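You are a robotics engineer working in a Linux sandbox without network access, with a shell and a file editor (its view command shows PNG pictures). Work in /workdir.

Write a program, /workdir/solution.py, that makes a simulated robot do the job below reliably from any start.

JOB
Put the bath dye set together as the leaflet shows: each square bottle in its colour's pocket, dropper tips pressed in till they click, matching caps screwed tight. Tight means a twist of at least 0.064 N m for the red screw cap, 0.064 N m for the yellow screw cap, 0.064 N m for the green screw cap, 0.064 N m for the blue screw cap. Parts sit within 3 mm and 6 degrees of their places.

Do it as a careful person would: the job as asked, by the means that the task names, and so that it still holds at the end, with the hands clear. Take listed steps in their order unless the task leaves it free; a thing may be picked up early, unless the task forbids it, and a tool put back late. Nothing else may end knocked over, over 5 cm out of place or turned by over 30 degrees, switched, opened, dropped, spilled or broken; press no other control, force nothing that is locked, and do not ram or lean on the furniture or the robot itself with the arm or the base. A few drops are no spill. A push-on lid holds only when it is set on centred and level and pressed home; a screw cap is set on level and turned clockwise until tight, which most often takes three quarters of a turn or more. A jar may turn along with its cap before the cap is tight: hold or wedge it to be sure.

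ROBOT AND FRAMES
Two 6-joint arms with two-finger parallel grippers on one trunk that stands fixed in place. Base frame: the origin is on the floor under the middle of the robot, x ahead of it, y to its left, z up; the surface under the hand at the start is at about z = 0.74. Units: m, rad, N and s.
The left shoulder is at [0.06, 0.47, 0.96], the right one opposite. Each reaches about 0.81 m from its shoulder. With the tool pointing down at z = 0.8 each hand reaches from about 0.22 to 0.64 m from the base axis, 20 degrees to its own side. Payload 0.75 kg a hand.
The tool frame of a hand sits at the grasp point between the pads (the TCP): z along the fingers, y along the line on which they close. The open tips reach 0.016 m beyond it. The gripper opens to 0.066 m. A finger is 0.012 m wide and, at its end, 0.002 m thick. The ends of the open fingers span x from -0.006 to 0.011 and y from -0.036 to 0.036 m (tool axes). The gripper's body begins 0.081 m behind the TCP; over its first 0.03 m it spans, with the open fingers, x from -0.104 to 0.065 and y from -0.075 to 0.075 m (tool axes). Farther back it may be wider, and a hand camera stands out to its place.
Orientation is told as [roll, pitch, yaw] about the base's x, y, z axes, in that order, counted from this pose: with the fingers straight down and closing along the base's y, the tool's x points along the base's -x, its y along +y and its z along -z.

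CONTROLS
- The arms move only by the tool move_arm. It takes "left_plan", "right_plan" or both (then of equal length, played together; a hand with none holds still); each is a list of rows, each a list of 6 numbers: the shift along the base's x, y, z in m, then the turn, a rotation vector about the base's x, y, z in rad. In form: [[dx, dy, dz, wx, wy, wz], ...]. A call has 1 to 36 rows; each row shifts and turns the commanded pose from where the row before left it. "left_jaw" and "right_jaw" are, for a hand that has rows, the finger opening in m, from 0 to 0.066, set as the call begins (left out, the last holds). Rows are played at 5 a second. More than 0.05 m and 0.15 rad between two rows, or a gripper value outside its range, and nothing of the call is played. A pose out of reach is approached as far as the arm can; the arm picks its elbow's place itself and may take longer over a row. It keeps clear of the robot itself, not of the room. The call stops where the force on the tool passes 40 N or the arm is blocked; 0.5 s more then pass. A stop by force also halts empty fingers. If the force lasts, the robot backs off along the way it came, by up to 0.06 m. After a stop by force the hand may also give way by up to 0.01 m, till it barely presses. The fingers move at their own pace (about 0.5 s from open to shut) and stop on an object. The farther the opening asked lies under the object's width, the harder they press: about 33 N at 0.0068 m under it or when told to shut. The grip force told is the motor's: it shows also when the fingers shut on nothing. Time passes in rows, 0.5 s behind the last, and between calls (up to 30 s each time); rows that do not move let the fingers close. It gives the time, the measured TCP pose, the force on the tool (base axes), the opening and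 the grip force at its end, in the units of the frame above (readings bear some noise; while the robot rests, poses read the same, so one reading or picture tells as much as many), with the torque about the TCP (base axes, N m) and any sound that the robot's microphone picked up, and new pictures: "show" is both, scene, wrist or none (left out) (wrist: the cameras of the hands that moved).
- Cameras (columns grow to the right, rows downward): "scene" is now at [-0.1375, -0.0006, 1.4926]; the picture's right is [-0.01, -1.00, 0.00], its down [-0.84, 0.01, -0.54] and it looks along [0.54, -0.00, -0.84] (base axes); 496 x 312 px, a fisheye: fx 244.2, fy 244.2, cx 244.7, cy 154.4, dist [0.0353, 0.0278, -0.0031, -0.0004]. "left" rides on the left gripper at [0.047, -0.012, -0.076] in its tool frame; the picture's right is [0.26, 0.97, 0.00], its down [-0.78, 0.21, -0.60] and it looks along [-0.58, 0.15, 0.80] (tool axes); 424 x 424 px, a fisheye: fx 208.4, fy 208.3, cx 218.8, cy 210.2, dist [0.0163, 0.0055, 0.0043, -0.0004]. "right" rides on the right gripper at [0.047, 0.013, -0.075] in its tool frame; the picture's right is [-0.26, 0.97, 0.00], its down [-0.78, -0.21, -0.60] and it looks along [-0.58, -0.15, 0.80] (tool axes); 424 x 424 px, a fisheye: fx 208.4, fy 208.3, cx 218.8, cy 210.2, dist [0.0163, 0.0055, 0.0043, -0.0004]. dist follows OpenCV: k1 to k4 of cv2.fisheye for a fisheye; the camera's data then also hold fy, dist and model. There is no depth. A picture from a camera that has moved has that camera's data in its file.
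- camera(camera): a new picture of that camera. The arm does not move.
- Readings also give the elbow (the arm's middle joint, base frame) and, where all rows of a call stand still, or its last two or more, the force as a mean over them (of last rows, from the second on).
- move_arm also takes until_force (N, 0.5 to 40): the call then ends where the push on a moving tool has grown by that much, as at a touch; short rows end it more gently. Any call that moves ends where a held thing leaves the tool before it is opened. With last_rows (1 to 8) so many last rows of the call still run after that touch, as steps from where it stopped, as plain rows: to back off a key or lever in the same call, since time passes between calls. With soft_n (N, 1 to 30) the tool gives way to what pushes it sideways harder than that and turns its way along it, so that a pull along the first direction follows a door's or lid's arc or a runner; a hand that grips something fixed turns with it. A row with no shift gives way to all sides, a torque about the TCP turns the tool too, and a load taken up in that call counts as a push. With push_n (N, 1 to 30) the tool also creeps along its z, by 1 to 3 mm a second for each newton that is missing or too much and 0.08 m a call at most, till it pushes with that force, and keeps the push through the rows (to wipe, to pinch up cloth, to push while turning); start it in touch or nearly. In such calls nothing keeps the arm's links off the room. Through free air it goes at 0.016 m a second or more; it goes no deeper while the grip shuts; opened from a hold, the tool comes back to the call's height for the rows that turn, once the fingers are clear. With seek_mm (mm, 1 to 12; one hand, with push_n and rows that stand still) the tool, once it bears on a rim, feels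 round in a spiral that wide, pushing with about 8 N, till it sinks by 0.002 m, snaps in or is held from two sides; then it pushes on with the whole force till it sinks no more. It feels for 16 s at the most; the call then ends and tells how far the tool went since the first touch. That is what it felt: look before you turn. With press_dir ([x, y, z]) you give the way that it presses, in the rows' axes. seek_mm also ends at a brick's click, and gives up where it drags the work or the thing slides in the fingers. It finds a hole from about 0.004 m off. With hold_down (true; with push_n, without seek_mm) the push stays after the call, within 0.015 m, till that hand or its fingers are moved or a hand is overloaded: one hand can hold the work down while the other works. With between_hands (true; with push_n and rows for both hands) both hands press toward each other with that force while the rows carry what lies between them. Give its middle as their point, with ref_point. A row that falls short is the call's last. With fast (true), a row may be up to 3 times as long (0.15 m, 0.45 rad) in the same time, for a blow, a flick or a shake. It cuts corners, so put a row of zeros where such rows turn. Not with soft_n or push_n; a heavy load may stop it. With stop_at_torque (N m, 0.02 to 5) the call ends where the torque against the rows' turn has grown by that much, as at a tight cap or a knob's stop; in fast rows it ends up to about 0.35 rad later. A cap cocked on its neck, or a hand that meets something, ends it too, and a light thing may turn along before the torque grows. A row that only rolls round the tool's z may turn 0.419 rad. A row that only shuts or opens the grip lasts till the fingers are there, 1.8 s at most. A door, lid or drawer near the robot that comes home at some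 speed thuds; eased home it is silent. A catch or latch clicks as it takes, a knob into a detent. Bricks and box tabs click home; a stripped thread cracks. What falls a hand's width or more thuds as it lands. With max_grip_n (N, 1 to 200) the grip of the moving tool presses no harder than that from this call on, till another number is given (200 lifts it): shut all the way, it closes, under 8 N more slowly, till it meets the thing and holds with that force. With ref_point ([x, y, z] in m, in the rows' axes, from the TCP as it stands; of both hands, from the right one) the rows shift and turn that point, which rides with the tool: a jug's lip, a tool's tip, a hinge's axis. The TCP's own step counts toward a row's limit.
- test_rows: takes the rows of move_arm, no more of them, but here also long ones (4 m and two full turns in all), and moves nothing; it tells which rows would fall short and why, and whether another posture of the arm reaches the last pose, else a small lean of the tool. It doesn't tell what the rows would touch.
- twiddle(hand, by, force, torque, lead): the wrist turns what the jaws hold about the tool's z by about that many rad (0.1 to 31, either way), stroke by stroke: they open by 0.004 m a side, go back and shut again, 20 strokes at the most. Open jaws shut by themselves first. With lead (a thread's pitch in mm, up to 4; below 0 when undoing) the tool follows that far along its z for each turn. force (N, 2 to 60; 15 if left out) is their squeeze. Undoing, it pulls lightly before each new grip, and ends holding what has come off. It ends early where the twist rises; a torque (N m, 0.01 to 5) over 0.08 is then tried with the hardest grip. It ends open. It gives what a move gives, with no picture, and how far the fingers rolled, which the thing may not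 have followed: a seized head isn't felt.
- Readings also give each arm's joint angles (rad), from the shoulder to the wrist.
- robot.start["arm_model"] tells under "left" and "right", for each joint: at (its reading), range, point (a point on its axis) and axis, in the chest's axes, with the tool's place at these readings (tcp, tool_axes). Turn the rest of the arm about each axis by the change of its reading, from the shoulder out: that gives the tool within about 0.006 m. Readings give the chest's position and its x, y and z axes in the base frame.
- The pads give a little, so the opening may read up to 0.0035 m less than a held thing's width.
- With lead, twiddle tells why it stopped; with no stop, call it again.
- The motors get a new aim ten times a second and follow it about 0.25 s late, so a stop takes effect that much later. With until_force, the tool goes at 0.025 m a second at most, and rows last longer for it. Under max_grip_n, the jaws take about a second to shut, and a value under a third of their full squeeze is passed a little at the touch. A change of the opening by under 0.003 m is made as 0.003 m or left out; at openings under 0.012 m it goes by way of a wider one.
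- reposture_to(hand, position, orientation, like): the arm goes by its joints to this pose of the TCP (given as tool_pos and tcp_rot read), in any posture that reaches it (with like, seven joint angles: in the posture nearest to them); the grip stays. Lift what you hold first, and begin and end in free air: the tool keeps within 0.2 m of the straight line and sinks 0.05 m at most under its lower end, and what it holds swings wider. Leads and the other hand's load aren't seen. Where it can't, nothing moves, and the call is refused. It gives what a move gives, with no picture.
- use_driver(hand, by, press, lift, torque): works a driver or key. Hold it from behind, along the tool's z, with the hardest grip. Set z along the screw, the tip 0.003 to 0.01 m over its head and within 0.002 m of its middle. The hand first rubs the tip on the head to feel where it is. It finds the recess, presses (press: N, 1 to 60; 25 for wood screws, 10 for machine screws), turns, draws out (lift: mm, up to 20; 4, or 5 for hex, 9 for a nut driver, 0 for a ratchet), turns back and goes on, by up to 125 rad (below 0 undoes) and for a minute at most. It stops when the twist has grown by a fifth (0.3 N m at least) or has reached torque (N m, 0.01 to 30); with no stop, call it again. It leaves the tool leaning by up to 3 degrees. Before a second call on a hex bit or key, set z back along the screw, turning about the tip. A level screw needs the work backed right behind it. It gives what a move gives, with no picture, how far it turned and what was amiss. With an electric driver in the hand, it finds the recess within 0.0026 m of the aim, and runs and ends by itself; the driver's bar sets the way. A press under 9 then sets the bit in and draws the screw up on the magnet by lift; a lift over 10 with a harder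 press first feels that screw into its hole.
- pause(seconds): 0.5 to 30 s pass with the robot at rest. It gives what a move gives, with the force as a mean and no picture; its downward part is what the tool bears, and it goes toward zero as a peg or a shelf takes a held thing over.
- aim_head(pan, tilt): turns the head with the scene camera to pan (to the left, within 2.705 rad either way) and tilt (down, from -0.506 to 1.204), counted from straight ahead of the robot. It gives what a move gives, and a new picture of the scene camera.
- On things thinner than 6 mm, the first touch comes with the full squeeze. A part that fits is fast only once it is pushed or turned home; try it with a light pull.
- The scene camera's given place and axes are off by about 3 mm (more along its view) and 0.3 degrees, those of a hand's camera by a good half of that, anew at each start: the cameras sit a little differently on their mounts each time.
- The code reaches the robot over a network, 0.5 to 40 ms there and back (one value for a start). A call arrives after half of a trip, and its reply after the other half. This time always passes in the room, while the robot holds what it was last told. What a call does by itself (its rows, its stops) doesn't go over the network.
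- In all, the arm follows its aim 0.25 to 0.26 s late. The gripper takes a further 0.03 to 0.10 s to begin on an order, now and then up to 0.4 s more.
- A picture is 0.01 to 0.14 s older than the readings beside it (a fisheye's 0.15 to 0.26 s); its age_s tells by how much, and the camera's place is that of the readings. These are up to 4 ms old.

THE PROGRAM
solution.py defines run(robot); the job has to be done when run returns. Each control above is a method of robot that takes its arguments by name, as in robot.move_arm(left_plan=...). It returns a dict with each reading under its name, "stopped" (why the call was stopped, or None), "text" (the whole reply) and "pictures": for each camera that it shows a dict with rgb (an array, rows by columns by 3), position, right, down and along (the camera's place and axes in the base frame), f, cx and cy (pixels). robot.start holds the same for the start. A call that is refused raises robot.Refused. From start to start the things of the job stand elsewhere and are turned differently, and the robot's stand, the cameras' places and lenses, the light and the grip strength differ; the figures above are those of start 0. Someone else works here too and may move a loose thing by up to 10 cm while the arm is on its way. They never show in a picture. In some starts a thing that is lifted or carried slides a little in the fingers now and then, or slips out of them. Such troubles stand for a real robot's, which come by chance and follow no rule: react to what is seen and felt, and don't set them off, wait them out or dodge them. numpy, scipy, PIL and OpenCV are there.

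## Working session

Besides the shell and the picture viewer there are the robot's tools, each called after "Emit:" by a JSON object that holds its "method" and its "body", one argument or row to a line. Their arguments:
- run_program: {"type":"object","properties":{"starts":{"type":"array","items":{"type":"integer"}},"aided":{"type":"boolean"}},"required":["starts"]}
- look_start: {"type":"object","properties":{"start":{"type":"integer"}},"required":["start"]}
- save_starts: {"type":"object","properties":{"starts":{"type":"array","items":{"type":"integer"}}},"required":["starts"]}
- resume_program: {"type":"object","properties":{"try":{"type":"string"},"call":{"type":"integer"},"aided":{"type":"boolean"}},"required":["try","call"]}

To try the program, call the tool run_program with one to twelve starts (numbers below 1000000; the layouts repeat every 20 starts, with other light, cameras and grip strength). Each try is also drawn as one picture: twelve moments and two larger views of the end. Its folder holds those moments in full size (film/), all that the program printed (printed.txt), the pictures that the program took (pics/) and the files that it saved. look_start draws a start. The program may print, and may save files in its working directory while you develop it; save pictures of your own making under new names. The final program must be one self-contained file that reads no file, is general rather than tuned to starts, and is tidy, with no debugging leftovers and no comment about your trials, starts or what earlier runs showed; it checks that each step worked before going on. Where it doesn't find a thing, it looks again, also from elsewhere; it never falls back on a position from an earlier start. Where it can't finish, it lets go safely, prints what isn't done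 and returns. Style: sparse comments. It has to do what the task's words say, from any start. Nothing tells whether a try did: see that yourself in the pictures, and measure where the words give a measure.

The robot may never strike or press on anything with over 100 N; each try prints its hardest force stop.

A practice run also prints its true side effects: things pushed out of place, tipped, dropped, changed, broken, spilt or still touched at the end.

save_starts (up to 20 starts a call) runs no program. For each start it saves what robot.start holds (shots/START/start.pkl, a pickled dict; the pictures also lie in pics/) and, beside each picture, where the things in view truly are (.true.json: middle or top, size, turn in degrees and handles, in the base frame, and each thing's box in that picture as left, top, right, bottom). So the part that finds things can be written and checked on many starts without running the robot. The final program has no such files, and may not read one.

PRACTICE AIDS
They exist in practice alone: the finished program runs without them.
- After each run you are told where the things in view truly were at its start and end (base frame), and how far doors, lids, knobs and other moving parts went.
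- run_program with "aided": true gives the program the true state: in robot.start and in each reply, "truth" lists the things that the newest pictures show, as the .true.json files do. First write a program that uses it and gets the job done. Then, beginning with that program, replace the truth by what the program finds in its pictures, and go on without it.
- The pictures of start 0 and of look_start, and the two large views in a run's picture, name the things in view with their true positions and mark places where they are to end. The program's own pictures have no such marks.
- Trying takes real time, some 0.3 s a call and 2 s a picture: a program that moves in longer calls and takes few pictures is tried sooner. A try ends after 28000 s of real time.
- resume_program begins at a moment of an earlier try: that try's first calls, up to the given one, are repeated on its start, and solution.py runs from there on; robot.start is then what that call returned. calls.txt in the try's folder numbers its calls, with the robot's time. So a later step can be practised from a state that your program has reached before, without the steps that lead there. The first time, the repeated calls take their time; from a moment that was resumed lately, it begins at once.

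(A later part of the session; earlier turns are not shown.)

```bash
cd /workdir && cat src/a_geom.py src/b_edges.py src/c_fingers.py src/c_round.py
```

```text
"""Assembles the bath dye set: bottles into their pockets, dropper tips pressed in, caps screwed on."""
import itertools
from functools import cached_property

import cv2
import numpy as np
from scipy.spatial.transform import Rotation

UP = np.array([0.0, 0.0, 1.0])
DOWNWARD = np.diag([-1.0, 1.0, -1.0])
TABLE = 0.74
HUES = {"red": (355, 24, 0.33), "yellow": (46, 22, 0.38), "green": (135, 45, 0.2), "blue": (228, 38, 0.17)}  # hue, width, saturation


def turn(w):
    return cv2.Rodrigues(np.asarray(w, float))[0]


def turn_of(R):
    return Rotation.from_matrix(R).as_rotvec()


def yawed(angle):
    return turn([0.0, 0.0, angle])


def yaw_of(R):
    return float(np.arctan2(R[1, 0], R[0, 0]))


def wrap(angle, period=2 * np.pi):
    return (angle + period / 2) % period - period / 2


def norm(v):
    return float(np.linalg.norm(v))


def ramp(value, zero, one):
    return np.clip((value - zero) / (one - zero), 0, 1)


def unit(v):
    return v / (np.linalg.norm(v, axis=-1, keepdims=True) + 1e-12)


class Pose:
    def __init__(self, p, R=None):
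        self.p = np.array(p, float)
        self.R = np.eye(3) if R is None else np.array(R, float)

    def __call__(self, points):
        return np.asarray(points, float) @ self.R.T + self.p

    def __matmul__(self, other):
        return Pose(self(other.p), self.R @ other.R)

    def inv(self):
        return Pose(-self.R.T @ self.p, self.R.T)

    def moved(self, shift, spin=(0, 0, 0)):
        return Pose(self.p + shift, turn(spin) @ self.R)

    def to(self, other):
        return np.r_[other.p - self.p, turn_of(other.R @ self.R.T)]

    def raised(self, height):
        return Pose(self.p + height * UP, self.R)


def squared_up(M):
    u, _, v = np.linalg.svd(np.asarray(M, float))
    return u @ v


class View:
    """A fisheye picture and the pose of its camera."""

    def __init__(self, picture):
        self.rgb = np.asarray(picture["rgb"], np.float32)
        self.f = np.array([picture["f"], picture.get("fy", picture["f"])])
        self.centre = np.array([picture["cx"], picture["cy"]])
        self.k = np.asarray(picture.get("dist", np.zeros(4)), float)
        axes = np.array([picture["right"], picture["down"], picture["along"]]).T
        self.cam = Pose(picture["position"], squared_up(axes))
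        self.free = np.ones(self.rgb.shape[:2], np.float32)
        self.tool = None

    def bend(self, t):
        s = t * t
        return t * (1 + s * (self.k[0] + s * (self.k[1] + s * (self.k[2] + s * self.k[3]))))

    def project(self, points):
        c = (np.asarray(points) - self.cam.p) @ self.cam.R
        r = np.hypot(c[..., 0], c[..., 1]) + 1e-12
        angle = np.minimum(np.arctan2(r, c[..., 2]), 1.6)
        return c[..., :2] * (self.bend(angle) / r)[..., None] * self.f + self.centre

    def rays(self, pixels):
        m = (np.asarray(pixels, float) - self.centre) / self.f
        d = np.hypot(m[..., 0], m[..., 1]) + 1e-12
        grid = np.linspace(0, 1.6, 400)
        t = np.interp(d, self.bend(grid), grid)
        return np.concatenate([m * (np.sin(t) / d)[..., None], np.cos(t)[..., None]], -1) @ self.cam.R.T

    def on_level(self, pixels, z):
        r = self.rays(pixels)
        return self.cam.p + r * ((z - self.cam.p[2]) / r[..., 2])[..., None]

    def read(self, pixels, image=None):
        q = np.asarray(pixels, np.float32)
        image = self.rgb if image is None else image
        grid = q.reshape(1, -1, 2) if q.ndim != 3 else q
        out = cv2.remap(image, grid[..., 0], grid[..., 1], cv2.INTER_LINEAR)
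        return out.reshape(q.shape[:-1] + image.shape[2:])

    def sample(self, points, image=None):
        return self.read(self.project(points), image)

    def hide(self, points):
        """Marks the pixels within the points' outline as showing nothing of use."""
        cv2.fillConvexPoly(self.free, cv2.convexHull(np.round(self.project(points)).astype(np.int32)), 0)

    @cached_property
    def smooth(self):
        return cv2.GaussianBlur(self.rgb, (0, 0), 0.8)

    @cached_property
    def grain(self):
        """The direction across the edges as a doubled angle, of length 1 where they are strong."""
        gx, gy = [cv2.Sobel(self.smooth, cv2.CV_32F, *order) / 8 for order in ((1, 0), (0, 1))]
        xx, xy, yy = (gx * gx).mean(2), (gx * gy).mean(2), (gy * gy).mean(2)
        return np.stack([xx - yy, 2 * xy], -1) / (xx + yy + 2.5 ** 2)[..., None]

    @cached_property
    def likeness(self):
        """How much each pixel looks like each of the colours, like white, and dimmer than something near it."""
        hue, _, top = np.moveaxis(cv2.cvtColor(self.smooth, cv2.COLOR_RGB2HSV), -1, 0)
        saturation = (top - self.smooth.min(-1)) / (top + 10)
        out = {colour: ramp(saturation, 0.55 * full, full) * ramp(np.abs(wrap(hue - middle, 360)), width + 6, width - 4)
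               for colour, (middle, width, full) in HUES.items()}
        low = self.smooth.min(-1)
        dim = ramp(low / (cv2.dilate(low, np.ones((21, 21), np.uint8)) + 1), 0.85, 0.7)
        return {**out, "white": ramp(saturation, 0.45, 0.28) * ramp(top, 55, 105), "dim": dim}


def level_grid(centre, half, step, yaw=0.0):
    """World points of a horizontal raster; columns run along the yawed x, rows along the yawed y."""
    x, y = np.meshgrid(*[np.arange(-round(h / step), round(h / step) + 1) * step for h in half])
    return Pose(centre, yawed(yaw))(np.stack([x, y, 0 * x], -1))



def box(x, y, z, spacing=0.012):
    """Points that fill a box, given its extent along each axis."""
    axes = [np.linspace(low, high, int((high - low) / spacing) + 2) for low, high in (x, y, z)]
    return np.stack(np.meshgrid(*axes), -1).reshape(-1, 3)

class Edges:
    """Samples on a thing's edges: point, tangent, outward normal, and the colour step expected outward."""

    def __init__(self, point, tangent, normal, step, group=0):
        self.point, self.tangent, self.normal = point, tangent, normal
        self.step = np.broadcast_to(np.asarray(step, float), point.shape).copy()
        self.group = np.broadcast_to(group, len(point)).copy()

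    def fields(self):
        return self.point, self.tangent, self.normal, self.step, self.group

    def __add__(self, other):
        return Edges(*[np.concatenate(pair) for pair in zip(self.fields(), other.fields())])

    def __getitem__(self, keep):
        return Edges(*[f[keep] for f in self.fields()])

    def __len__(self):
        return len(self.point)


def joined(parts):
    return sum(parts[1:], parts[0])


def line(a, b, normal, step, group=0, spacing=0.003):
    a, b = np.array(a, float), np.array(b, float)
    t = np.linspace(0, 1, max(2, int(norm(b - a) / spacing) + 1))[:, None]
    ones = np.ones_like(t)
    return Edges(a + t * (b - a), ones * unit(b - a), ones * np.array(normal, float), step, group)


def rectangle(centre, size, step, group=0, spacing=0.003, trim=0.003):
    sides = []
    for axis in (0, 1):
        along = np.eye(3)[1 - axis] * (size[1 - axis] / 2 - trim)
        for normal in (np.eye(3)[axis], -np.eye(3)[axis]):
            middle = np.array(centre) + normal * size[axis] / 2
            sides.append(line(middle - along, middle + along, normal, step, group, spacing))
    return joined(sides)


def circle(radius, z, step, group=0, count=48):
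    a = np.arange(count) * 2 * np.pi / count
    normal = np.stack([np.cos(a), np.sin(a), 0 * a], 1)
    return Edges(normal * radius + z * UP, np.cross(UP, normal), normal, step, group)


def find_edges(view, edges, pose, reach):
    """Looks across each projected sample for the expected step; gives its pixel, direction and strength."""
    at = view.project(pose(edges.point))
    along = unit(view.project(pose(edges.point + 1e-4 * edges.tangent)) - at)
    across = along[:, ::-1] * [-1, 1]
    outward = view.project(pose(edges.point + 1e-4 * edges.normal)) - at
    across *= np.sign((outward * across).sum(1))[:, None]
    s = np.arange(-reach - 1, reach + 1.01, 0.5)
    track = at[:, None] + across[:, None] * s[:, None]
    profile = sum(view.read(track + k * along[:, None]) for k in (-1, 0, 1)) / 3
    change = (profile[:, 3:] - profile[:, :-3]) / 1.5
    slope = (change * edges.step[:, None]).sum(2)
    unsigned = ~edges.step.any(1)
    slope[unsigned] = np.linalg.norm(change[unsigned], axis=2) / np.sqrt(3)
    s = (s[3:] + s[:-3]) / 2
    k = np.argmax((slope * np.exp(-0.5 * (s / (reach + 0.5)) ** 2))[:, 1:-1], 1) + 1
    i = np.arange(len(at))
    a, b, c = slope[i, k - 1], slope[i, k], slope[i, k + 1]
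    offset = s[k] + 0.25 * np.clip((a - c) / np.minimum(a - 2 * b + c, -1e-6), -2, 2)
    found = at + across * offset[:, None]
    seen = np.minimum(view.read(at, view.free), view.read(found, view.free)) > 0.9
    return found, across, np.where((b >= a) & (b >= c), b, 0) * seen, seen


def agreement(view, edges, pose, shifts):
    """How well the picture's edges run along the thing's, for each shift of its pose: 1 at best."""
    if len(shifts) > 1000:
        return np.concatenate([agreement(view, edges, pose, shifts[i:i + 1000]) for i in range(0, len(shifts), 1000)])
    points = pose(edges.point)
    x, y = unit(view.project(pose(edges.point + 1e-4 * edges.tangent)) - view.project(points)).T
    pixels = view.project(points + shifts[:, None])
    free = view.read(pixels, view.free)
    agree = (view.read(pixels, view.grain) * np.stack([y * y - x * x, -2 * x * y], 1)).sum(2)
    return (agree * free).sum(1) / np.maximum(free.sum(1), 0.6 * len(edges))


def information(sigma):
    return np.diag(1 / np.asarray(sigma, float) ** 2)


def loosened(info, sigma):
    return np.linalg.inv(np.linalg.inv(info + 1e-3 * np.eye(6)) + np.diag(np.asarray(sigma, float) ** 2))


class Fit:
    """A pose found in a picture; info is what that picture tells of it, known includes the prior."""

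    def __init__(self, pose, info, known, hits, seen):
        self.pose, self.info, self.known, self.hits, self.seen = pose, info, known, hits, seen
        self.share = hits / max(seen, 1)


def fit_edges(view, model, prior, known, reaches, floor=5.0, start=None, blur=0.45):
    """Refines a pose so that the edges of model(eye), eye being the camera in the thing's frame, meet the picture's.

    known is the prior's information on shifts along, then turns about, the thing's own axes.
    Each group of edges may lie a little outward or inward, as blur and glare make it.
    """
    pose, bias = start or prior, np.zeros(4)
    weight = np.diag(np.r_[np.zeros(6), np.full(4, 1 / 0.25 ** 2)])
    weight[:6, :6] = known
    for reach in reaches:
        edges = model(pose.inv()(view.cam.p))
        found, across, strength, seen = find_edges(view, edges, pose, reach)
        use = strength > floor
        if use.sum() < 6:
            return Fit(prior, np.zeros((6, 6)), known, 0, int(seen.sum()))
        point, found, across = edges.point[use], found[use], across[use]
        groups = np.eye(4)[edges.group[use]]
        scale = max(blur, reach / 4)
        for _ in range(3):
            def miss(x):
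                return ((view.project((pose @ Pose(x[:3], turn(x[3:])))(point)) - found) * across).sum(1)
            r = miss(np.zeros(6))
            J = np.column_stack([(miss(1e-5 * e) - r) / 1e-5 for e in np.eye(6)] + [groups])
            r = r + groups @ bias
            w = 1 / (1 + (r / scale) ** 2) ** 2 / (2 * scale) ** 2
            away = prior.inv() @ pose
            H = J.T @ (J * w[:, None]) + weight
            x = -np.linalg.solve(H, J.T @ (w * r) + weight @ np.r_[away.p, turn_of(away.R), bias])
            pose, bias = pose @ Pose(x[:3], turn(x[3:6])), bias + x[6:]
    total = np.linalg.inv(np.linalg.inv(H)[:6, :6])
    return Fit(pose, total - known, total, int((np.abs(r) < 1.8 * blur).sum()), int(seen.sum()))


FINGER_END, PAD = 0.016, 0.01
FINGER_SECTIONS = np.array([  # z, x from, x to, y from, y to, in mm from the middle of the pad's plane
    [17, -2.5, 9.5, -0.7, 3.2], [-35, -21, 19.5, 3.5, 25], [-43, -23, 26, 4, 29], [-56, -29, 29, 2, 29], [-74, -29, 24, 2, 26]])


def finger_edges(gap):
    """The outlines of both fingers, in the tool's frame."""
    parts = []
    for side in (-1, 1):
        for a, b, normal in (((-2.6, 0.33, 12.7), (-22.6, 5.8, -43.4), (0, -1, 0)),
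                             ((0.4, 0.0, 16.0), (6.2, 0.0, 16.0), (0, -1, 0)),
                             ((9.0, 3.76, 12.5), (17.1, 20.7, -27.5), (1, 0.3, 0))):
            a, b = (np.array([a, b]) / 1000 + [0, gap / 2, 0]) * [1, side, 1]
            parts.append(line(a, b, np.array(normal) * [1, side, 1], (0.7, 0.15, 0.15), spacing=0.002))
    return joined(parts)


def finger_sections(gap, side):
    """Points round one finger at many heights, in the tool's frame."""
    levels = np.linspace(FINGER_SECTIONS[0, 0], FINGER_SECTIONS[-1, 0], 19)
    x0, x1, y0, y1 = [np.interp(-levels, -FINGER_SECTIONS[:, 0], c) for c in FINGER_SECTIONS[:, 1:].T]
    return np.stack([np.stack([x0 + t * (x1 - x0), side * (y + 500 * gap), levels], -1)
                     for t in (0, 0.33, 0.67, 1) for y in (y0, y1)], 1) / 1000


def past_fingers(view):
    """A mask of the pixels that show the room rather than the gripper or the lens's dark rim."""
    rows, cols = np.indices(view.rgb.shape[:2])
    free = (np.hypot(cols - view.centre[0], rows - view.centre[1]) < 1.1 * view.f[0]) & (rows < 0.86 * len(rows))
    free = free.astype(np.uint8)
    for side in (-1, 1):
        pixels = np.round(view.project(view.tool(finger_sections(view.gap, side)))).astype(np.int32)
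        for pair in zip(pixels, pixels[1:]):
            cv2.fillConvexPoly(free, cv2.convexHull(np.concatenate(pair)), 0)
    return cv2.erode(free, np.ones((3, 3), np.uint8)).astype(np.float32)


class Turned:
    """A solid of revolution, given by its profile: (radius, height) in mm, from the bottom up."""

    def __init__(self, profile):
        self.profile = np.array(profile, float) / 1000
        r, z = self.profile.T
        self.normals = unit(np.stack([np.diff(z), -np.diff(r)], 1))

    def radius(self, z):
        r, heights = self.profile.T
        return np.interp(z, heights + 1e-7 * np.arange(len(r)), r, left=-1, right=-1)

    def hides(self, points, eye):
        track = points[:, None] + unit(eye - points)[:, None] * np.arange(0.0008, 0.06, 0.0008)[:, None]
        return (np.hypot(track[..., 0], track[..., 1]) < self.radius(track[..., 2]) - 0.00005).any(1)

    def outline(self, eye, step=(0, 0, 0), spacing=0.001, group=0):
        """Its silhouette, including the places where it stands out against itself."""
        away, bearing = np.hypot(*eye[:2]), np.arctan2(eye[1], eye[0])
        parts = []
        for i, (r, z) in enumerate(self.profile[1:-1]):
            below, above = self.normals[i], self.normals[i + 1]
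            if below[0] * above[1] - below[1] * above[0] > 0:
                ring = circle(r, z, step, group, max(8, int(2 * np.pi * r / spacing)))
                sight = eye - ring.point
                facing = np.stack([(sight * ring.normal).sum(1), sight[:, 2]], 1) @ np.array([below, above]).T > 0
                ring.normal = ring.normal * (below + above)[0] + UP * (below + above)[1]
                parts.append(ring[facing[:, 0] != facing[:, 1]])
        for a, b, (nr, nz) in zip(self.profile, self.profile[1:], self.normals):
            cosine = (nr * a[0] + nz * (a[1] - eye[2])) / (nr * away + 1e-12)
            if abs(cosine) < 0.98 and norm(b - a) > 2 * spacing:
                for angle in bearing + np.array([1, -1]) * np.arccos(cosine):
                    out = np.array([np.cos(angle), np.sin(angle), 0])
                    ends = [out * r + z * UP for r, z in (a + (b - a) * t for t in (0.08, 0.92))]
                    parts.append(line(*ends, out * nr + nz * UP, step, group, spacing))
        edges = joined(parts)
        return edges[~self.hides(edges.point, eye)]

    def ring(self, eye, radius, z, step=(0, 0, 0), group=1, spacing=0.001):
        edges = circle(radius / 1000, z / 1000, step, group, max(8, int(2 * np.pi * radius / 1000 / spacing)))
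        return edges[~self.hides(edges.point, eye)]

    def inside(self, heights):
        return np.vstack([circle(0.6 * self.radius(z / 1000), z / 1000, 0, count=6).point for z in heights])

    def hull(self):
        return np.vstack([circle(r + 0.001, z, 0, count=12).point for r, z in self.profile])
```

```bash
cd /workdir && cat src/c_stand.py src/c_types.py src/d_arm.py
```

```text
COLOURS = ("red", "yellow", "green", "blue")
STAND_TOP = TABLE + 0.034
POCKET_PITCH = 0.062
POCKET_Y = 0.0075
LABEL_Y = -0.0277
LABEL_RGB = ((235, 70, 80), (240, 230, 90), (70, 195, 105), (60, 105, 215))
LABEL_STEP = ((0, 0.5, 0.5), (0, 0, 1), (1, 0, 0), (1, 0, 0))
GREY = np.full(3, 1 / 3)


def pocket_centre(k):
    return np.array([(k - 1.5) * POCKET_PITCH, POCKET_Y, 0.0])


def stand_edges(eye):
    """The stand's pockets, labels and outline. Where a side shows, the outline runs along its foot; a narrow side is left out."""
    outline = rectangle((0, 0, -0.0005), (0.2594, 0.0837), (0, -0.5, -0.5), 0)
    beyond, depth = ((eye - outline.point) * outline.normal).sum(1), STAND_TOP - TABLE
    side = np.arctan2(beyond, eye[2]) - np.arctan2(beyond, eye[2] + depth)
    outline.point[side > 0, 2] = 0.0005 - depth
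    parts = [outline[(side < -0.003) | (side > 0.07)]]
    for k in range(4):
        parts.append(rectangle(pocket_centre(k) - 0.001 * UP, (0.0354, 0.0354), GREY, 1))
        parts.append(rectangle(((k - 1.5) * POCKET_PITCH, LABEL_Y, 0.0003), (0.0457, 0.0198), LABEL_STEP[k], 2))
    return joined(parts)


def stand_template(step):
    g = level_grid((0, 0, 0), (0.13, 0.042), step / 3)
    image = np.full(g.shape, 235, np.float32)
    for k in range(4):
        dx = np.abs(g[..., 0] - (k - 1.5) * POCKET_PITCH)
        image[(dx < 0.0177) & (np.abs(g[..., 1] - POCKET_Y) < 0.0177)] = 125
        image[(dx < 0.023) & (np.abs(g[..., 1] - LABEL_Y) < 0.01)] = LABEL_RGB[k]
    size = (2 * round(0.13 / step) + 1, 2 * round(0.042 / step) + 1)
    return cv2.GaussianBlur(cv2.resize(image, size, interpolation=cv2.INTER_AREA), (0, 0), 0.8)


def tints(rgb):
    """Brightness and two colour differences, little affected by the light's strength."""
    r, g, b = np.moveaxis(np.log(rgb + 25), -1, 0)
    return np.stack([0.7 * np.log(rgb.min(-1) + 25), r - g, 0.5 * (r + g) - b], -1).astype(np.float32)


def match_stand(view, centre, half, yaws, step=0.003):
    """The best match of the stand's top within a square about centre: (score, pose)."""
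    template = tints(stand_template(step))
    best = (-1.0, None)
    for yaw in yaws:
        grid = level_grid((*centre[:2], STAND_TOP), (half + 0.13, half + 0.042), step, yaw)
        image = tints(cv2.GaussianBlur(view.sample(grid), (0, 0), 0.6))
        free = view.sample(grid, view.free) > 0.5
        if free.sum() < template.size / 6:
            continue
        image[~free] = image[free].mean(0)
        _, score, _, (col, row) = cv2.minMaxLoc(cv2.matchTemplate(image, template, cv2.TM_CCOEFF_NORMED))
        if score > best[0]:
            best = (score, Pose(grid[row + template.shape[0] // 2, col + template.shape[1] // 2], yawed(yaw)))
    return best



def find_stand(view):
    """The stand's pose in a picture of the whole table, or None."""
    score, pose = match_stand(view, (0.4, 0.05), 0.3, np.radians(np.arange(-180, 180, 6)))
    if score < 0.45:
        return None
    pose = fit_edges(view, stand_edges, pose, information([0.01, 0.01, 0.001, 0.01, 0.01, 0.1]), (2, 1.5, 1)).pose
    return Pose((*pose.p[:2], STAND_TOP), yawed(yaw_of(pose.R)))


class Part:
    """A loose part, upright along its frame's z.

    grips: where its frame lies along the tool's x and z, and its width there. clear, entry and seat: how high its
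    frame is over the stand's top when it passes over what is there, when it begins to go in, and when it is home.
    """
    yaws = (0.0,)

    def __init__(self, colour):
        self.colour, self.pocket = colour, COLOURS.index(colour)
        self.name = f"{colour} {self.sort}"
        self.pose = self.last_seen = None

    def edges(self, eye):
        return self.solid.outline(eye)

    def hull(self):
        return self.solid.hull()


class Bottle(Part):
    sort, sure = "bottle", 0.52
    solid = Turned([(0, 61), (12.75, 61), (12.75, 63), (9.75, 63), (9.75, 76), (0, 76)])
    yaws = np.radians(np.arange(0, 90, 10))
    bottom, top, radius = 0.0, 0.076, 0.02
    grips, opening = [(0.0034, 0.0585, 0.034)], 0.052
    clear, entry, seat = 0.0, 0.0, -0.024

    def edges(self, eye):
        dye = np.array(LABEL_RGB[self.pocket], float)
        square = rectangle((0, 0, 0.0535), (0.0308, 0.0308), -unit(dye - dye.mean()), 2, 0.001)
        outline, mouth = self.solid.outline(eye), [self.solid.ring(eye, radius, 76) for radius in (6.5, 9.75)]
        return outline[outline.point[:, 2] < 0.0759] + joined(mouth) + square[~self.solid.hides(square.point, eye)]

    def patches(self, eye):
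        dye = circle(0.0142, 0.0535, 0, count=16).point
        return {"white": circle(0.0081, 0.076, 0, count=8).point, self.colour: dye[~self.solid.hides(dye, eye)]}

    def hull(self):
        return np.vstack([self.solid.hull(), box((-0.018, 0.018), (-0.018, 0.018), (0.024, 0.061), 0.04)])


class Tip(Part):
    sort, sure = "dropper tip", 0.58
    solid = Turned([(0, -10.8), (5.5, -10.8), (6.5, -8), (6.5, 0), (9.6, 0), (9.6, 1.2), (6.1, 1.2), (6.1, 10.7), (1.9, 21.9), (0, 21.9)])
    bottom, top, radius = -0.0108, 0.022, 0.01
    grips, opening = [(0.0034, 0.019, 0.0122)], 0.032
    clear, entry, seat = 0.063, 0.063, 0.0548

    def __init__(self, colour):
        super().__init__(colour)
        self.name = f"dropper tip of the {colour} bottle"

    def edges(self, eye):
        outline = self.solid.outline(eye)
        return outline[outline.point[:, 2] < 0.0218] + self.solid.ring(eye, 1.9, 21.9)

    def patches(self, eye):
        return {"white": self.solid.inside((0.6, 6, 14)), "dim": self.solid.ring(eye, 13, 0, spacing=0.005).point}


class Cap(Part):
    sort, sure = "cap", 0.45
    solid = Turned([(0, 0), (13.9, 0), (13.9, 18.5), (10.4, 22), (10.0, 39.5), (8.7, 41), (0, 41)])
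    bottom, top, radius = 0.0, 0.041, 0.014
    grips, opening = [(0.001, 0.027, 0.0278), (0.001, 0.044, 0.0204)], 0.044
    clear, entry, seat, tight = 0.077, 0.057, 0.0445, 0.0385
    regrip, width, turned = Pose((0.001, 0, 0.025), DOWNWARD), 0.0278, 0.0

    def patches(self, eye):
        return {self.colour: self.solid.inside((5, 15, 28, 38))}


def rate(view, part, pose, shifts):
    """How well the picture shows the part at pose, for each of the shifts: 0 to 1."""
    eye = pose.inv()(view.cam.p)
    score = np.ones(len(shifts))
    for colour, points in part.patches(eye).items():
        pixels = view.project(pose(points) + shifts[:, None])
        free = view.read(pixels, view.free)
        score *= ramp((view.read(pixels, view.likeness[colour]) * free).sum(1) / (free.sum(1) + 1), 0.1, 0.6)
    likely, spins = score > 0.2, np.zeros(len(shifts))
    score[~likely] = 0
    if likely.any():
        spun = [pose @ Pose((0, 0, 0), yawed(spin)) for spin in part.yaws]
        matches = [agreement(view, part.edges(p.inv()(view.cam.p))[::2], p, shifts[likely]) for p in spun]
        score[likely] *= np.max(matches, 0)
        spins[likely] = np.take(part.yaws, np.argmax(matches, 0))
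    return score, spins


def scan(view, part, centre, half):
    """The places about centre, and at its height, where the part seems to stand: (score, pose), best first."""
    found, tile = [], min(half, 0.02)
    for middle in level_grid(centre, (half - tile, half - tile), 2 * tile).reshape(-1, 3):
        sight = middle + part.top * UP - view.cam.p
        if sight @ view.cam.R[:, 2] < 0.4 * norm(sight) or -sight[2] < 0.5 * norm(sight):
            continue
        shifts = level_grid((0, 0, 0), (tile, tile), 1.3 * norm(sight) / view.f[0]).reshape(-1, 3)
        score, spins = rate(view, part, Pose(middle), shifts)
        best = np.argmax(score)
        if score[best] > 0.3:
            found.append((float(score[best]), Pose(middle + shifts[best], yawed(spins[best]))))
    kept = []
    for score, pose in sorted(found, key=lambda item: -item[0]):
        if all(norm(pose.p - other.p) > 0.025 for _, other in kept):
            kept.append((score, pose))
    return kept


JOINTS = [0, 1, 3, 4, 5, 6]
FINE = [1, 3, 4, 5]
STIFFNESS = np.array([100.0, 320.0, 300.0, 20.0, 85.0, 12.0])
STRAIGHTEST = 0.42
OPEN = 0.066
STILL = [0.0] * 6


class Setback(Exception):
    """A step did not go as planned; it may be tried again."""


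class Unfinished(Exception):
    """The job can't be carried on."""


def hand(point, yaw=0.0):
    """The tool at point with its fingers straight down."""
    return Pose(point, yawed(yaw) @ DOWNWARD)


class Chain:
    """Kinematics of one arm, from the robot's arm model."""

    def __init__(self, model, chest):
        self.rest = np.array(model["at"])[JOINTS]
        self.limits = np.array(model["range"])[JOINTS]
        self.points = chest(np.array(model["point"])[JOINTS])
        self.axes = unit(np.array(model["axis"])[JOINTS] @ chest.R.T)
        self.tool = chest @ Pose(model["tcp"], squared_up(np.array(model["tool_axes"]).T))
        self.shoulder = self.points[1]

    def solve(self, q):
        link, axes, points = Pose((0, 0, 0)), [], []
        for axis, point, angle in zip(self.axes, self.points, q - self.rest):
            axes.append(link.R @ axis)
            points.append(link(point))
            R = turn(axis * angle)
            link = link @ Pose(point - R @ point, R)
        tool = link @ self.tool
        return tool, np.vstack([np.cross(axes, tool.p - np.array(points)).T, np.array(axes).T])

    def forward(self, q):
        return self.solve(q)[0]

    def inverse(self, pose, q):
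        q = np.array(q, float)
        for _ in range(25):
            tool, J = self.solve(q)
            miss = tool.to(pose)
            if np.abs(miss).max() < 1e-6:
                break
            step = np.linalg.solve(J.T @ J + 1e-7 * np.eye(6), J.T @ miss)
            q += step * min(1.0, 0.25 / np.abs(step).max())
            q[2] = max(q[2], 0.26)
        return q


class Arm:
    """One arm, commanded in true poses: it allows for the joints' offsets and for their friction.

    A moving joint rests at aim + sag - play * direction; sag and play are learnt from each free move.
    """

    def __init__(self, robot, side):
        self.robot, self.side = robot, side
        self.sign = 1 if side == "left" else -1
        start = robot.start
        chest = Pose(start["chest position"], squared_up(np.array(start["chest axes"]).T))
        self.chain = Chain(start["arm_model"][side], chest)
        self.offsets, self.matched = np.zeros(6), False
        self.slack = np.column_stack([[0, 0.023, 0.007, 0, -0.001, 0], [0.003, 0.018, 0.007, 0.0035, 0.004, 0.003]])
        self.slack_cov = np.array([np.diag([(0.4 * play) ** 2, (0.25 * play) ** 2]) for play in self.slack[:, 1]])
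        self.heard = ""
        self.take(start)
        self.aim, self.aim_q, self.in_step = self.read_pose, self.q.copy(), False
        self.mount = self.read_pose.inv() @ View(start["pictures"][side]).cam
        self.load = self.held = self.width = None

    def take(self, reply):
        self.reply = reply
        R = Rotation.from_euler("xyz", reply[self.side + "_tcp_rot"]).as_matrix() @ DOWNWARD
        self.read_pose = Pose(reply[self.side + "_tool_pos"], R)
        self.q = self.chain.inverse(self.read_pose, np.array(reply[self.side + "_joint angles"])[JOINTS])
        self.gap = reply[self.side + "_finger_gap"]
        self.push, self.twist = reply[self.side + "_force"][2], reply[self.side + "_moment"][2]
        self.heard += reply.get("text", "").partition("heard:")[2].partition("\n")[0]

    @property
    def pose(self):
        return self.chain.forward(self.q + self.offsets)

    @property
    def strain(self):
        """The clockwise twist that the wrist exerts, from its reading and from how far it trails its aim."""
        return (self.twist + STIFFNESS[5] * self.sign * (self.q[5] - self.aim_q[5])) / 2

    def grips(self):
        return self.width - 0.0035 < self.gap < self.width + 0.0015

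    def joints_for(self, pose, near):
        return self.chain.inverse(pose, near + self.offsets) - self.offsets

    def posture(self, pose):
        """The joint angles for pose, or None where it is out of reach."""
        x, y, _ = pose.p - self.chain.shoulder
        q = np.array([-self.sign * np.arctan2(y, x), 0.5, 1.3, 0.0, 1.35, 0.0])
        q[5] = -self.sign * turn_of(self.chain.forward(q).R.T @ pose.R)[2]
        q = self.joints_for(pose, q)
        q[5] = wrap(q[5])
        low, high = self.chain.limits.T
        fits = q[2] > STRAIGHTEST and (q > low + 0.08).all() and (q < high - 0.08).all()
        return q if fits and norm(self.chain.forward(q + self.offsets).to(pose)) < 1e-4 else None

    def outward(self, point):
        return unit((point - self.chain.shoulder) * [1, 1, 0])

    def distance(self, point):
        return norm((point - self.chain.shoulder)[:2])

    def drawn_in(self, pose):
        """The pose, brought toward the shoulder as far as is needed to reach it."""
        for back in np.arange(0, 0.1, 0.004):
            if self.posture(pose.moved(-back * self.outward(pose.p))) is not None:
                return pose.moved(-back * self.outward(pose.p))
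        return pose

    def admits(self, goal):
        """Whether the robot's own body leaves room for the tool at goal, and a little lower."""
        aims, q = [self.aim], self.q
        for pose in self.route([goal.raised(0.1), goal.raised(-0.006)], 0.05)[::-1][::2][::-1]:
            q = self.joints_for(pose, q)
            aims.append(self.chain.forward(q))
        rows = [a.to(b).tolist() for a, b in zip(aims, aims[1:])]
        return "body" not in self.robot.test_rows(**{self.side + "_plan": rows})["text"]

    def learn(self, before, direction):
        travel = np.abs(self.q - before).max()
        for j in range(6):
            self.slack_cov[j, 0, 0] += 0.001 ** 2 + (0.03 * travel) ** 2
            if direction[j]:
                h = np.array([1.0, -direction[j]])
                spread = self.slack_cov[j] @ h
                gain = spread / (h @ spread + 0.0015 ** 2 + (0.03 * travel) ** 2)
                self.slack[j] += gain * (self.q[j] - self.aim_q[j] - h @ self.slack[j])
                self.slack_cov[j] -= np.outer(gain, spread)

    def send(self, aims, jaw=None, still=0, **options):
        """Plays the joint aims as rows, split where they are too long for one."""
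        rows = []
        for q in aims:
            aim = self.chain.forward(q)
            step = self.aim.to(aim)
            count = int(max(norm(step[:3]) / 0.048, norm(step[3:]) / 0.145)) + 1
            rows += [(step / count).tolist()] * count
            self.aim, self.aim_q = aim, q
        rows = (rows + [STILL] * still) or [STILL]
        if jaw is not None:
            options[self.side + "_jaw"] = float(np.clip(jaw, 0, OPEN))
        for i in range(0, len(rows), 36):
            self.take(self.robot.move_arm(**{self.side + "_plan": rows[i:i + 36]}, **options))
            if self.reply["stopped"] or "out of reach" in self.reply["text"]:
                self.aim, self.aim_q, self.in_step = self.read_pose, self.q.copy(), False
                raise Setback(f"the {self.side} arm was stopped: {self.reply['stopped'] or 'it cannot get there'}")

    def reposture(self, pose):
        """Goes to pose by the joints, after which the commanded pose is known exactly."""
        q = self.posture(pose)
        aim = self.chain.forward(q)
        angles = Rotation.from_matrix(aim.R @ DOWNWARD).as_euler("xyz")
        self.take(self.robot.reposture_to(hand=self.side, position=aim.p.tolist(), orientation=angles.tolist(),
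                                          like=np.insert(q, 2, 0).tolist()))
        self.aim, self.aim_q, self.in_step = aim, q, True

    def follow(self, poses, **options):
        """Goes through the poses in free air."""
        sag, play = self.slack.T
        q, aim, aims, direction = self.q, self.aim_q, [], np.zeros(6)
        for pose in poses:
            goal = self.joints_for(pose, q)
            moving = np.abs(goal - q) > 0.0006
            direction = np.where(moving, np.sign(goal - q), direction)
            taut = np.where(moving, q - sag + play * direction, aim)
            if not aims and np.abs(taut - aim).max() > 0.01 and np.abs(goal - q).max() > 0.01:
                aims.append(taut)
            aim = np.where(moving, goal - sag + play * direction, aim)
            q = np.where(moving, goal, q)
            aims.append(aim)
        before = self.q
        self.send(aims, **options)
        self.learn(before, direction)

    def bear(self, poses, push=0.0, **options):
        """Goes through the poses in touch with something: yielding to it, or pushing down with that many newtons."""
        q, aims, lead = self.q, [], np.sign(push) * self.slack[:, 1] * np.eye(6)[1] - self.slack[:, 0]
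        for pose in poses:
            q = self.joints_for(pose, q)
            aims.append(q + lead - push * self.chain.solve(q)[1][2] / STIFFNESS)
        self.send(aims, **options)

    def route(self, goals, step=0.03):
        """Poses along straight lines through the goals; the wrist rolls the way that its range allows."""
        poses, here, start = [], self.pose, self.q
        for goal in goals:
            end = self.posture(goal)
            way = here.to(goal)
            long_way = end is not None and abs(end[5] - start[5]) > 1.5
            count = int(max(norm(way[:3]) / step, (abs(end[5] - start[5]) if long_way else norm(way[3:])) / 0.13)) + 1
            for t in np.arange(1, count + 1) / count:
                pose = here.moved(way[:3] * t, way[3:] * t)
                poses.append(Pose(pose.p, self.chain.forward(start + t * (end - start) + self.offsets).R) if long_way else pose)
            here, start = goal, start if end is None else end
        return poses

    def move(self, *goals, step=0.03, **options):
        self.follow(self.route(goals, step), **options)

    def settle(self, goal, within=0.0006, tries=6):
        for _ in range(tries):
            miss = self.pose.to(goal)
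            if norm(miss[:2]) < within and abs(miss[2]) < 2 * within and norm(miss[3:]) < 0.012:
                return
            self.move(goal, step=0.006)

    def lower(self, goal, force):
        """Sinks toward goal till it is there or bears on something with that force; gives the height that is left.

        The shoulder does the sinking, while the wrist, which has little friction, keeps the lowest point on its line.
        """
        foot, (sag, play) = self.held(self.load.bottom * UP) if self.load else PAD * UP, self.slack.T
        shoulder, free, left = max(self.aim_q[1], self.q[1] - sag[1] + play[1]), 2.0, np.inf
        for step in [0.001] + [0.003] * 20:
            tool, J = self.chain.solve(self.q + self.offsets)
            miss = goal(foot) - tool(foot)
            sunk, left = left + miss[2], -miss[2]
            if left < 0.001 or (sunk < 1 and self.push > free + force + (8.0 if sunk > 0.0015 else 0.0)):
                break
            if 0.002 < sunk < 1:
                free = min(self.push, 5.0)
            rates = np.vstack([J[:3] + np.cross(J[3:].T, tool.R @ foot).T, J[5]])[:, FINE]
            change = np.zeros(6)
            change[FINE] = np.linalg.solve(rates, [*miss[:2], -min(left, step), tool.to(goal)[5]])
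            aim = self.q + change - sag + play * np.clip(change / 0.001, -1, 1)
            aim[1] = shoulder = shoulder + change[1]
            self.send([aim])
        return left

    def relax(self):
        """Takes the push off the tool and leaves it where it is."""
        self.send([self.q - self.slack[:, 0]])

    def shut(self, force=200):
        self.send([], jaw=0, still=4 if force > 50 else 7, max_grip_n=force)

    def open(self, width):
        self.send([], jaw=width, still=2)

    def look(self):
        self.take(self.robot.pause(seconds=0.5))
        view = View(self.robot.camera(camera=self.side)["pictures"][self.side])
        view.q, view.gap, view.tool = self.q, self.gap, self.pose
        view.cam = view.tool @ self.mount
        view.free = past_fingers(view)
        return view

    def fit_mount(self, views):
        """Refines the camera's place on the gripper from the open fingers, which stay dark in all the views."""
        view = View({**self.robot.start["pictures"][self.side], "rgb": np.max([v.rgb for v in views], 0)})
        view.cam, edges = self.mount, finger_edges(views[0].gap)
        shifts = box(*[(-0.007, 0.007)] * 3, 0.0008)
        start = Pose(shifts[np.argmax(agreement(view, edges, Pose((0, 0, 0)), shifts))])
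        fit = fit_edges(view, lambda _: edges, Pose((0, 0, 0)), information([0.003] * 3 + [0.002] * 3), (3, 2, 2), start=start)
        if fit.share > 0.6:
            self.mount = fit.pose.inv() @ self.mount

    def calibrate(self, sightings, stand):
        """The joint offsets that make all sightings of the level stand agree, its pose then, and the misfit."""
        spread = np.array([0.015, 0.015, 0.015, 0.06, 0.06, 0.06, 0.004, 0.004, 0.001, 0.012])
        whiten = [np.linalg.cholesky(loosened(info, [3e-4] * 3 + [4e-3] * 3)).T for _, _, info in sightings]

        def miss(x):
            place = stand.moved(x[6:9], x[9] * UP).inv()
            gaps = [place @ self.chain.forward(q + x[:6]) @ self.mount @ seen for q, seen, _ in sightings]
            return np.concatenate([x / spread] + [w @ np.r_[d.p, turn_of(d.R)] for w, d in zip(whiten, gaps)])

        x = np.zeros(10)
        for _ in range(4):
            r = miss(x)
            J = np.column_stack([(miss(x + 1e-6 * e) - r) / 1e-6 for e in np.eye(10)])
            x -= np.linalg.lstsq(J, r, rcond=None)[0]
        return x[:6], stand.moved(x[6:9], x[9] * UP), float(np.abs(miss(x)).max())
```

```bash
cd /workdir && cat src/e_room.py src/f_workplace.py
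```

```text
GRIPPER_BODY = np.vstack([box((-0.025, 0.03), (-0.075, 0.075), (-0.1, -0.076)), box((-0.118, -0.04), (-0.025, 0.025), (-0.137, -0.095)),
                          box((0.03, 0.066), (-0.025, 0.025), (-0.092, -0.072)), box((-0.04, 0.04), (-0.04, 0.04), (-0.215, -0.1), 0.03)])


def gripper_points(gap):
    return np.vstack([GRIPPER_BODY, finger_sections(gap, 1).reshape(-1, 3), finger_sections(gap, -1).reshape(-1, 3)])


class Leaflet:
    """The standing leaflet. Its frame lies at the right end of its foot, x toward its back and y along it."""
    width, height, lean = 0.42, 0.265, 0.555
    yaws = (0.0,)

    def __init__(self, view, stand):
        shifts = level_grid((0.45, 0.25, TABLE), (0.25, 0.4), 0.004).reshape(-1, 3)
        score, _ = rate(view, self, Pose((0.45, 0.25, TABLE)), shifts - (0.45, 0.25, TABLE))
        if score.max() > 0.52:
            self.pose = fit_edges(view, self.edges, Pose(shifts[np.argmax(score)]), information([0.005, 0.005, 1e-4, 1e-3, 1e-3, 0.05]), (2, 1.5)).pose
        else:
            self.pose = Pose((stand.p[0] - 0.04, stand.p[1] + 0.14, TABLE))

    def face(self, y, z):
        return np.stack(np.broadcast_arrays(self.lean * np.array(z), y, z), -1)

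    def edges(self, _):
        foot, ridge = self.face((0, 0.2), 0), self.face((0, 0.2), self.height)
        return joined([line(*foot, (-1, 0, 0), 0, spacing=0.008), line(*ridge, UP, 0, spacing=0.008),
                       line(foot[0], ridge[0], (0, -1, 0), 0, spacing=0.008), line(foot[0], (0.19, 0, 0), (0, -1, 0), 0, spacing=0.006)])

    def patches(self, _):
        return {"white": self.face(0.008, np.linspace(0.01, 0.25, 7)), "dim": self.face(np.linspace(0.03, 0.12, 7), 0.06),
                "red": np.array([(-0.012, y, 0) for y in (-0.01, 0.01, 0.03, 0.05)])}

    def clearance(self, points):
        x, y, z = self.pose.inv()(points).T
        face = (self.lean * z - x) / np.hypot(1, self.lean)
        return np.max([face, x - 0.2, -y, y - self.width, z - self.height], 0).min()


def part_clearance(part, pose, points):
    x, y, z = (points - pose.p).T
    return np.maximum(np.hypot(x, y) - part.radius, z - part.top).min()


def stand_clearance(stand, points):
    x, y, z = stand.inv()(points).T
    return np.max([np.abs(x) - 0.13, np.abs(y) - 0.042, z], 0).min()


def bare_table(view, grid):
    """Which points of a raster on the table show its red top, or can't be seen."""
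    return (view.sample(grid, view.likeness["red"]) > 0.5) | (view.sample(grid, view.free) < 0.5)


CRUISE = 0.9
REACH = 0.578
HEAD_AIMS = ((0.15, 0.95), (-0.3, 0.95), (0.55, 0.95), (0.15, 0.7))
STUDY = ((0.15, 0.0), (0.12, 0.5), (0.12, -0.7), (0.095, 0.0), (0.13, 0.25), (0.11, -0.35), (0.14, -0.15))


class Workplace:
    """The arms, and what they know of the things round them."""

    def __init__(self, robot):
        self.robot = robot
        self.arms = [Arm(robot, "left"), Arm(robot, "right")]
        self.parts = [sort(colour) for sort in (Bottle, Tip, Cap) for colour in COLOURS]
        self.fitted, self.tight, self.off_centre = [], [], np.zeros((4, 3))
        self.head = self.scene = self.stand = self.first_stand = self.stand_home = self.leaflet = None

    def socket(self, part, height, yaw=0.0):
        return self.stand @ Pose(pocket_centre(part.pocket) + self.off_centre[part.pocket] + height * UP, yawed(yaw))

    def nearest(self, point):
        return min(self.arms, key=lambda arm: arm.distance(point))

    def beyond_reach(self, point):
        return self.nearest(point).distance(point) - REACH

    def standing(self):
        """The parts whose places are known, with their poses."""
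        loads = [arm.load for arm in self.arms]
        return [(part, self.socket(part, part.seat) if part in self.fitted else part.pose)
                for part in self.parts if part not in loads and (part in self.fitted or part.pose)]

    def clearance(self, arm, poses, gap, target=None):
        """The least room between the gripper, at any of the poses, and the things round it, but for the target."""
        points = np.vstack([pose(gripper_points(gap)) for pose in poses])
        room = [self.leaflet.clearance(points)] if self.leaflet else [1.0]
        if arm.load and self.leaflet:
            room.append(self.leaflet.clearance(np.vstack([(pose @ arm.held)(arm.load.hull()) for pose in poses])))
        low = points[points[:, 2] < 0.87]
        if len(low) and self.stand:
            room.append(stand_clearance(self.stand, low) + 0.004)
            room += [part_clearance(part, pose, low) + 0.004 for part, pose in self.standing()
                     if target is None or norm((pose.p - target)[:2]) > 0.012]
        return min(room)

    def roomiest(self, arm, choices, gap, target=None):
        """Of several choices, each a list of poses, the first that is in reach and has room enough, else the roomiest."""
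        best, most = None, 0.0
        for poses in choices:
            if any(arm.posture(pose) is None for pose in poses):
                continue
            room, last = self.clearance(arm, poses, gap, target), poses[-1]
            near_body = (last.p[0] < 0.29 and last.p[2] < 0.83) or arm.distance(last.p) < 0.22
            if room > most and (not near_body or arm.admits(last)):
                best, most = poses, room
                if room > 0.012:
                    break
        return best

    def travel(self, arm, goal, jaw=None):
        """Rises, crosses over to the goal by the roomiest way, and comes down to it."""
        here, gap, best = arm.pose, max(arm.gap, jaw or 0), (-1.0, None)
        way = here.to(goal)
        if norm(way[:2]) < 0.06 and norm(way[3:]) < 0.25 and not arm.load and here.p[2] > goal.p[2] - 0.01:
            return arm.move(goal, jaw=jaw)
        for height, back in ((CRUISE, 0), (CRUISE, 0.01), (CRUISE + 0.05, 0), (CRUISE + 0.05, 0.06)):
            ends = [arm.drawn_in(pose.raised(max(0, height - pose.p[2]))) for pose in (here, goal)]
            drawn_back = [Pose(np.r_[min(here.p[0], goal.p[0]) - back, end.p[1:]], end.R) for end in ends if back]
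            route = arm.route([ends[0], *drawn_back, ends[1], goal])
            room = self.clearance(arm, [pose for pose in route if pose.p[2] > CRUISE - 0.01], gap)
            if room > best[0] + 0.002:
                best = (room, route)
            if room > 0.01:
                break
        arm.follow(best[1], jaw=jaw)

    def park(self, arm):
        rest = hand((0.22, 0.4 * arm.sign, 0.98))
        if not arm.in_step:
            if arm.pose.p[2] < 0.95:
                arm.move(arm.drawn_in(arm.pose.raised(0.95 - arm.pose.p[2])))
            arm.reposture(rest)
        elif norm(arm.pose.to(rest)) > 0.05:
            self.travel(arm, rest)

    def make_way(self, arm):
        for other in self.arms:
            if other is not arm:
                self.park(other)

    def survey_scene(self):
        """Finds the stand and the leaflet with the head's camera; tells whether the stand has moved."""
        for arm in self.arms:
            self.park(arm)
        for aim in HEAD_AIMS:
            if aim != self.head:
                self.robot.aim_head(pan=aim[0], tilt=aim[1])
                self.robot.pause(seconds=0.5)
                self.head = aim
            view = View(self.robot.camera(camera="scene")["pictures"]["scene"])
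            stand = find_stand(view)
            if stand:
                moved = not self.scene or norm(stand.to(self.scene.stand) * [1, 1, 1, 0, 0, 0.1]) > 0.004
                self.scene, view.stand, self.stand = view, stand, stand
                self.leaflet = self.leaflet or Leaflet(view, stand)
                return moved
        raise Setback("the stand is nowhere to be seen")

    def viewpoint(self, arm, target, distance, yaw):
        """A pose from which the camera sees target beyond the fingertips; the tool leans as far as it must to get there."""
        axis = np.cross(arm.outward(target), UP)
        choices = []
        for lean in np.arange(0, 0.8, 0.1):
            for spin in (0, -0.3, 0.3, -0.6):
                R = turn(lean * axis) @ yawed(yaw + spin) @ DOWNWARD
                pose = Pose(target - R @ [0.032, 0, distance], R)
                choices.append([pose, pose.moved(0.005 * arm.outward(target))])
        best = self.roomiest(arm, choices, OPEN)
        return best and best[0]

    def calibrate(self, arm):
        """Looks at the stand from several sides to learn the arm's true poses; tells whether that came out well."""
        self.make_way(arm)
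        stand, views, sightings = self.scene.stand, [], []
        facing = wrap(yaw_of(stand.R) + np.pi / 2, np.pi)
        for distance, yaw in STUDY:
            pose = self.viewpoint(arm, stand.p, distance, facing + yaw * arm.sign)
            if not pose:
                continue
            self.travel(arm, pose, jaw=OPEN)
            view, guess = arm.look(), stand
            views.append(view)
            arm.fit_mount(views)
            if not sightings:
                guess = match_stand(view, stand.p, 0.05, yaw_of(stand.R) + np.radians(np.arange(-9, 10, 3)))[1] or stand
            fit = fit_edges(view, stand_edges, guess, information([0.02] * 3 + [0.1] * 3), (10, 8, 6, 4, 3, 2, 2))
            if fit.share > 0.5 and fit.hits > 120:
                sighting = (view.q, view.cam.inv() @ fit.pose, fit.info)
                offsets, agreed, misfit = arm.calibrate(sightings + [sighting], self.scene.stand)
                if misfit < 4.5:
                    arm.offsets, stand = offsets, agreed
                    sightings.append(sighting)
            if len(sightings) == 4 or len(views) - len(sightings) > 2:
                break
        return len(sightings) == 4 or len(sightings) == len(views) == 3
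```

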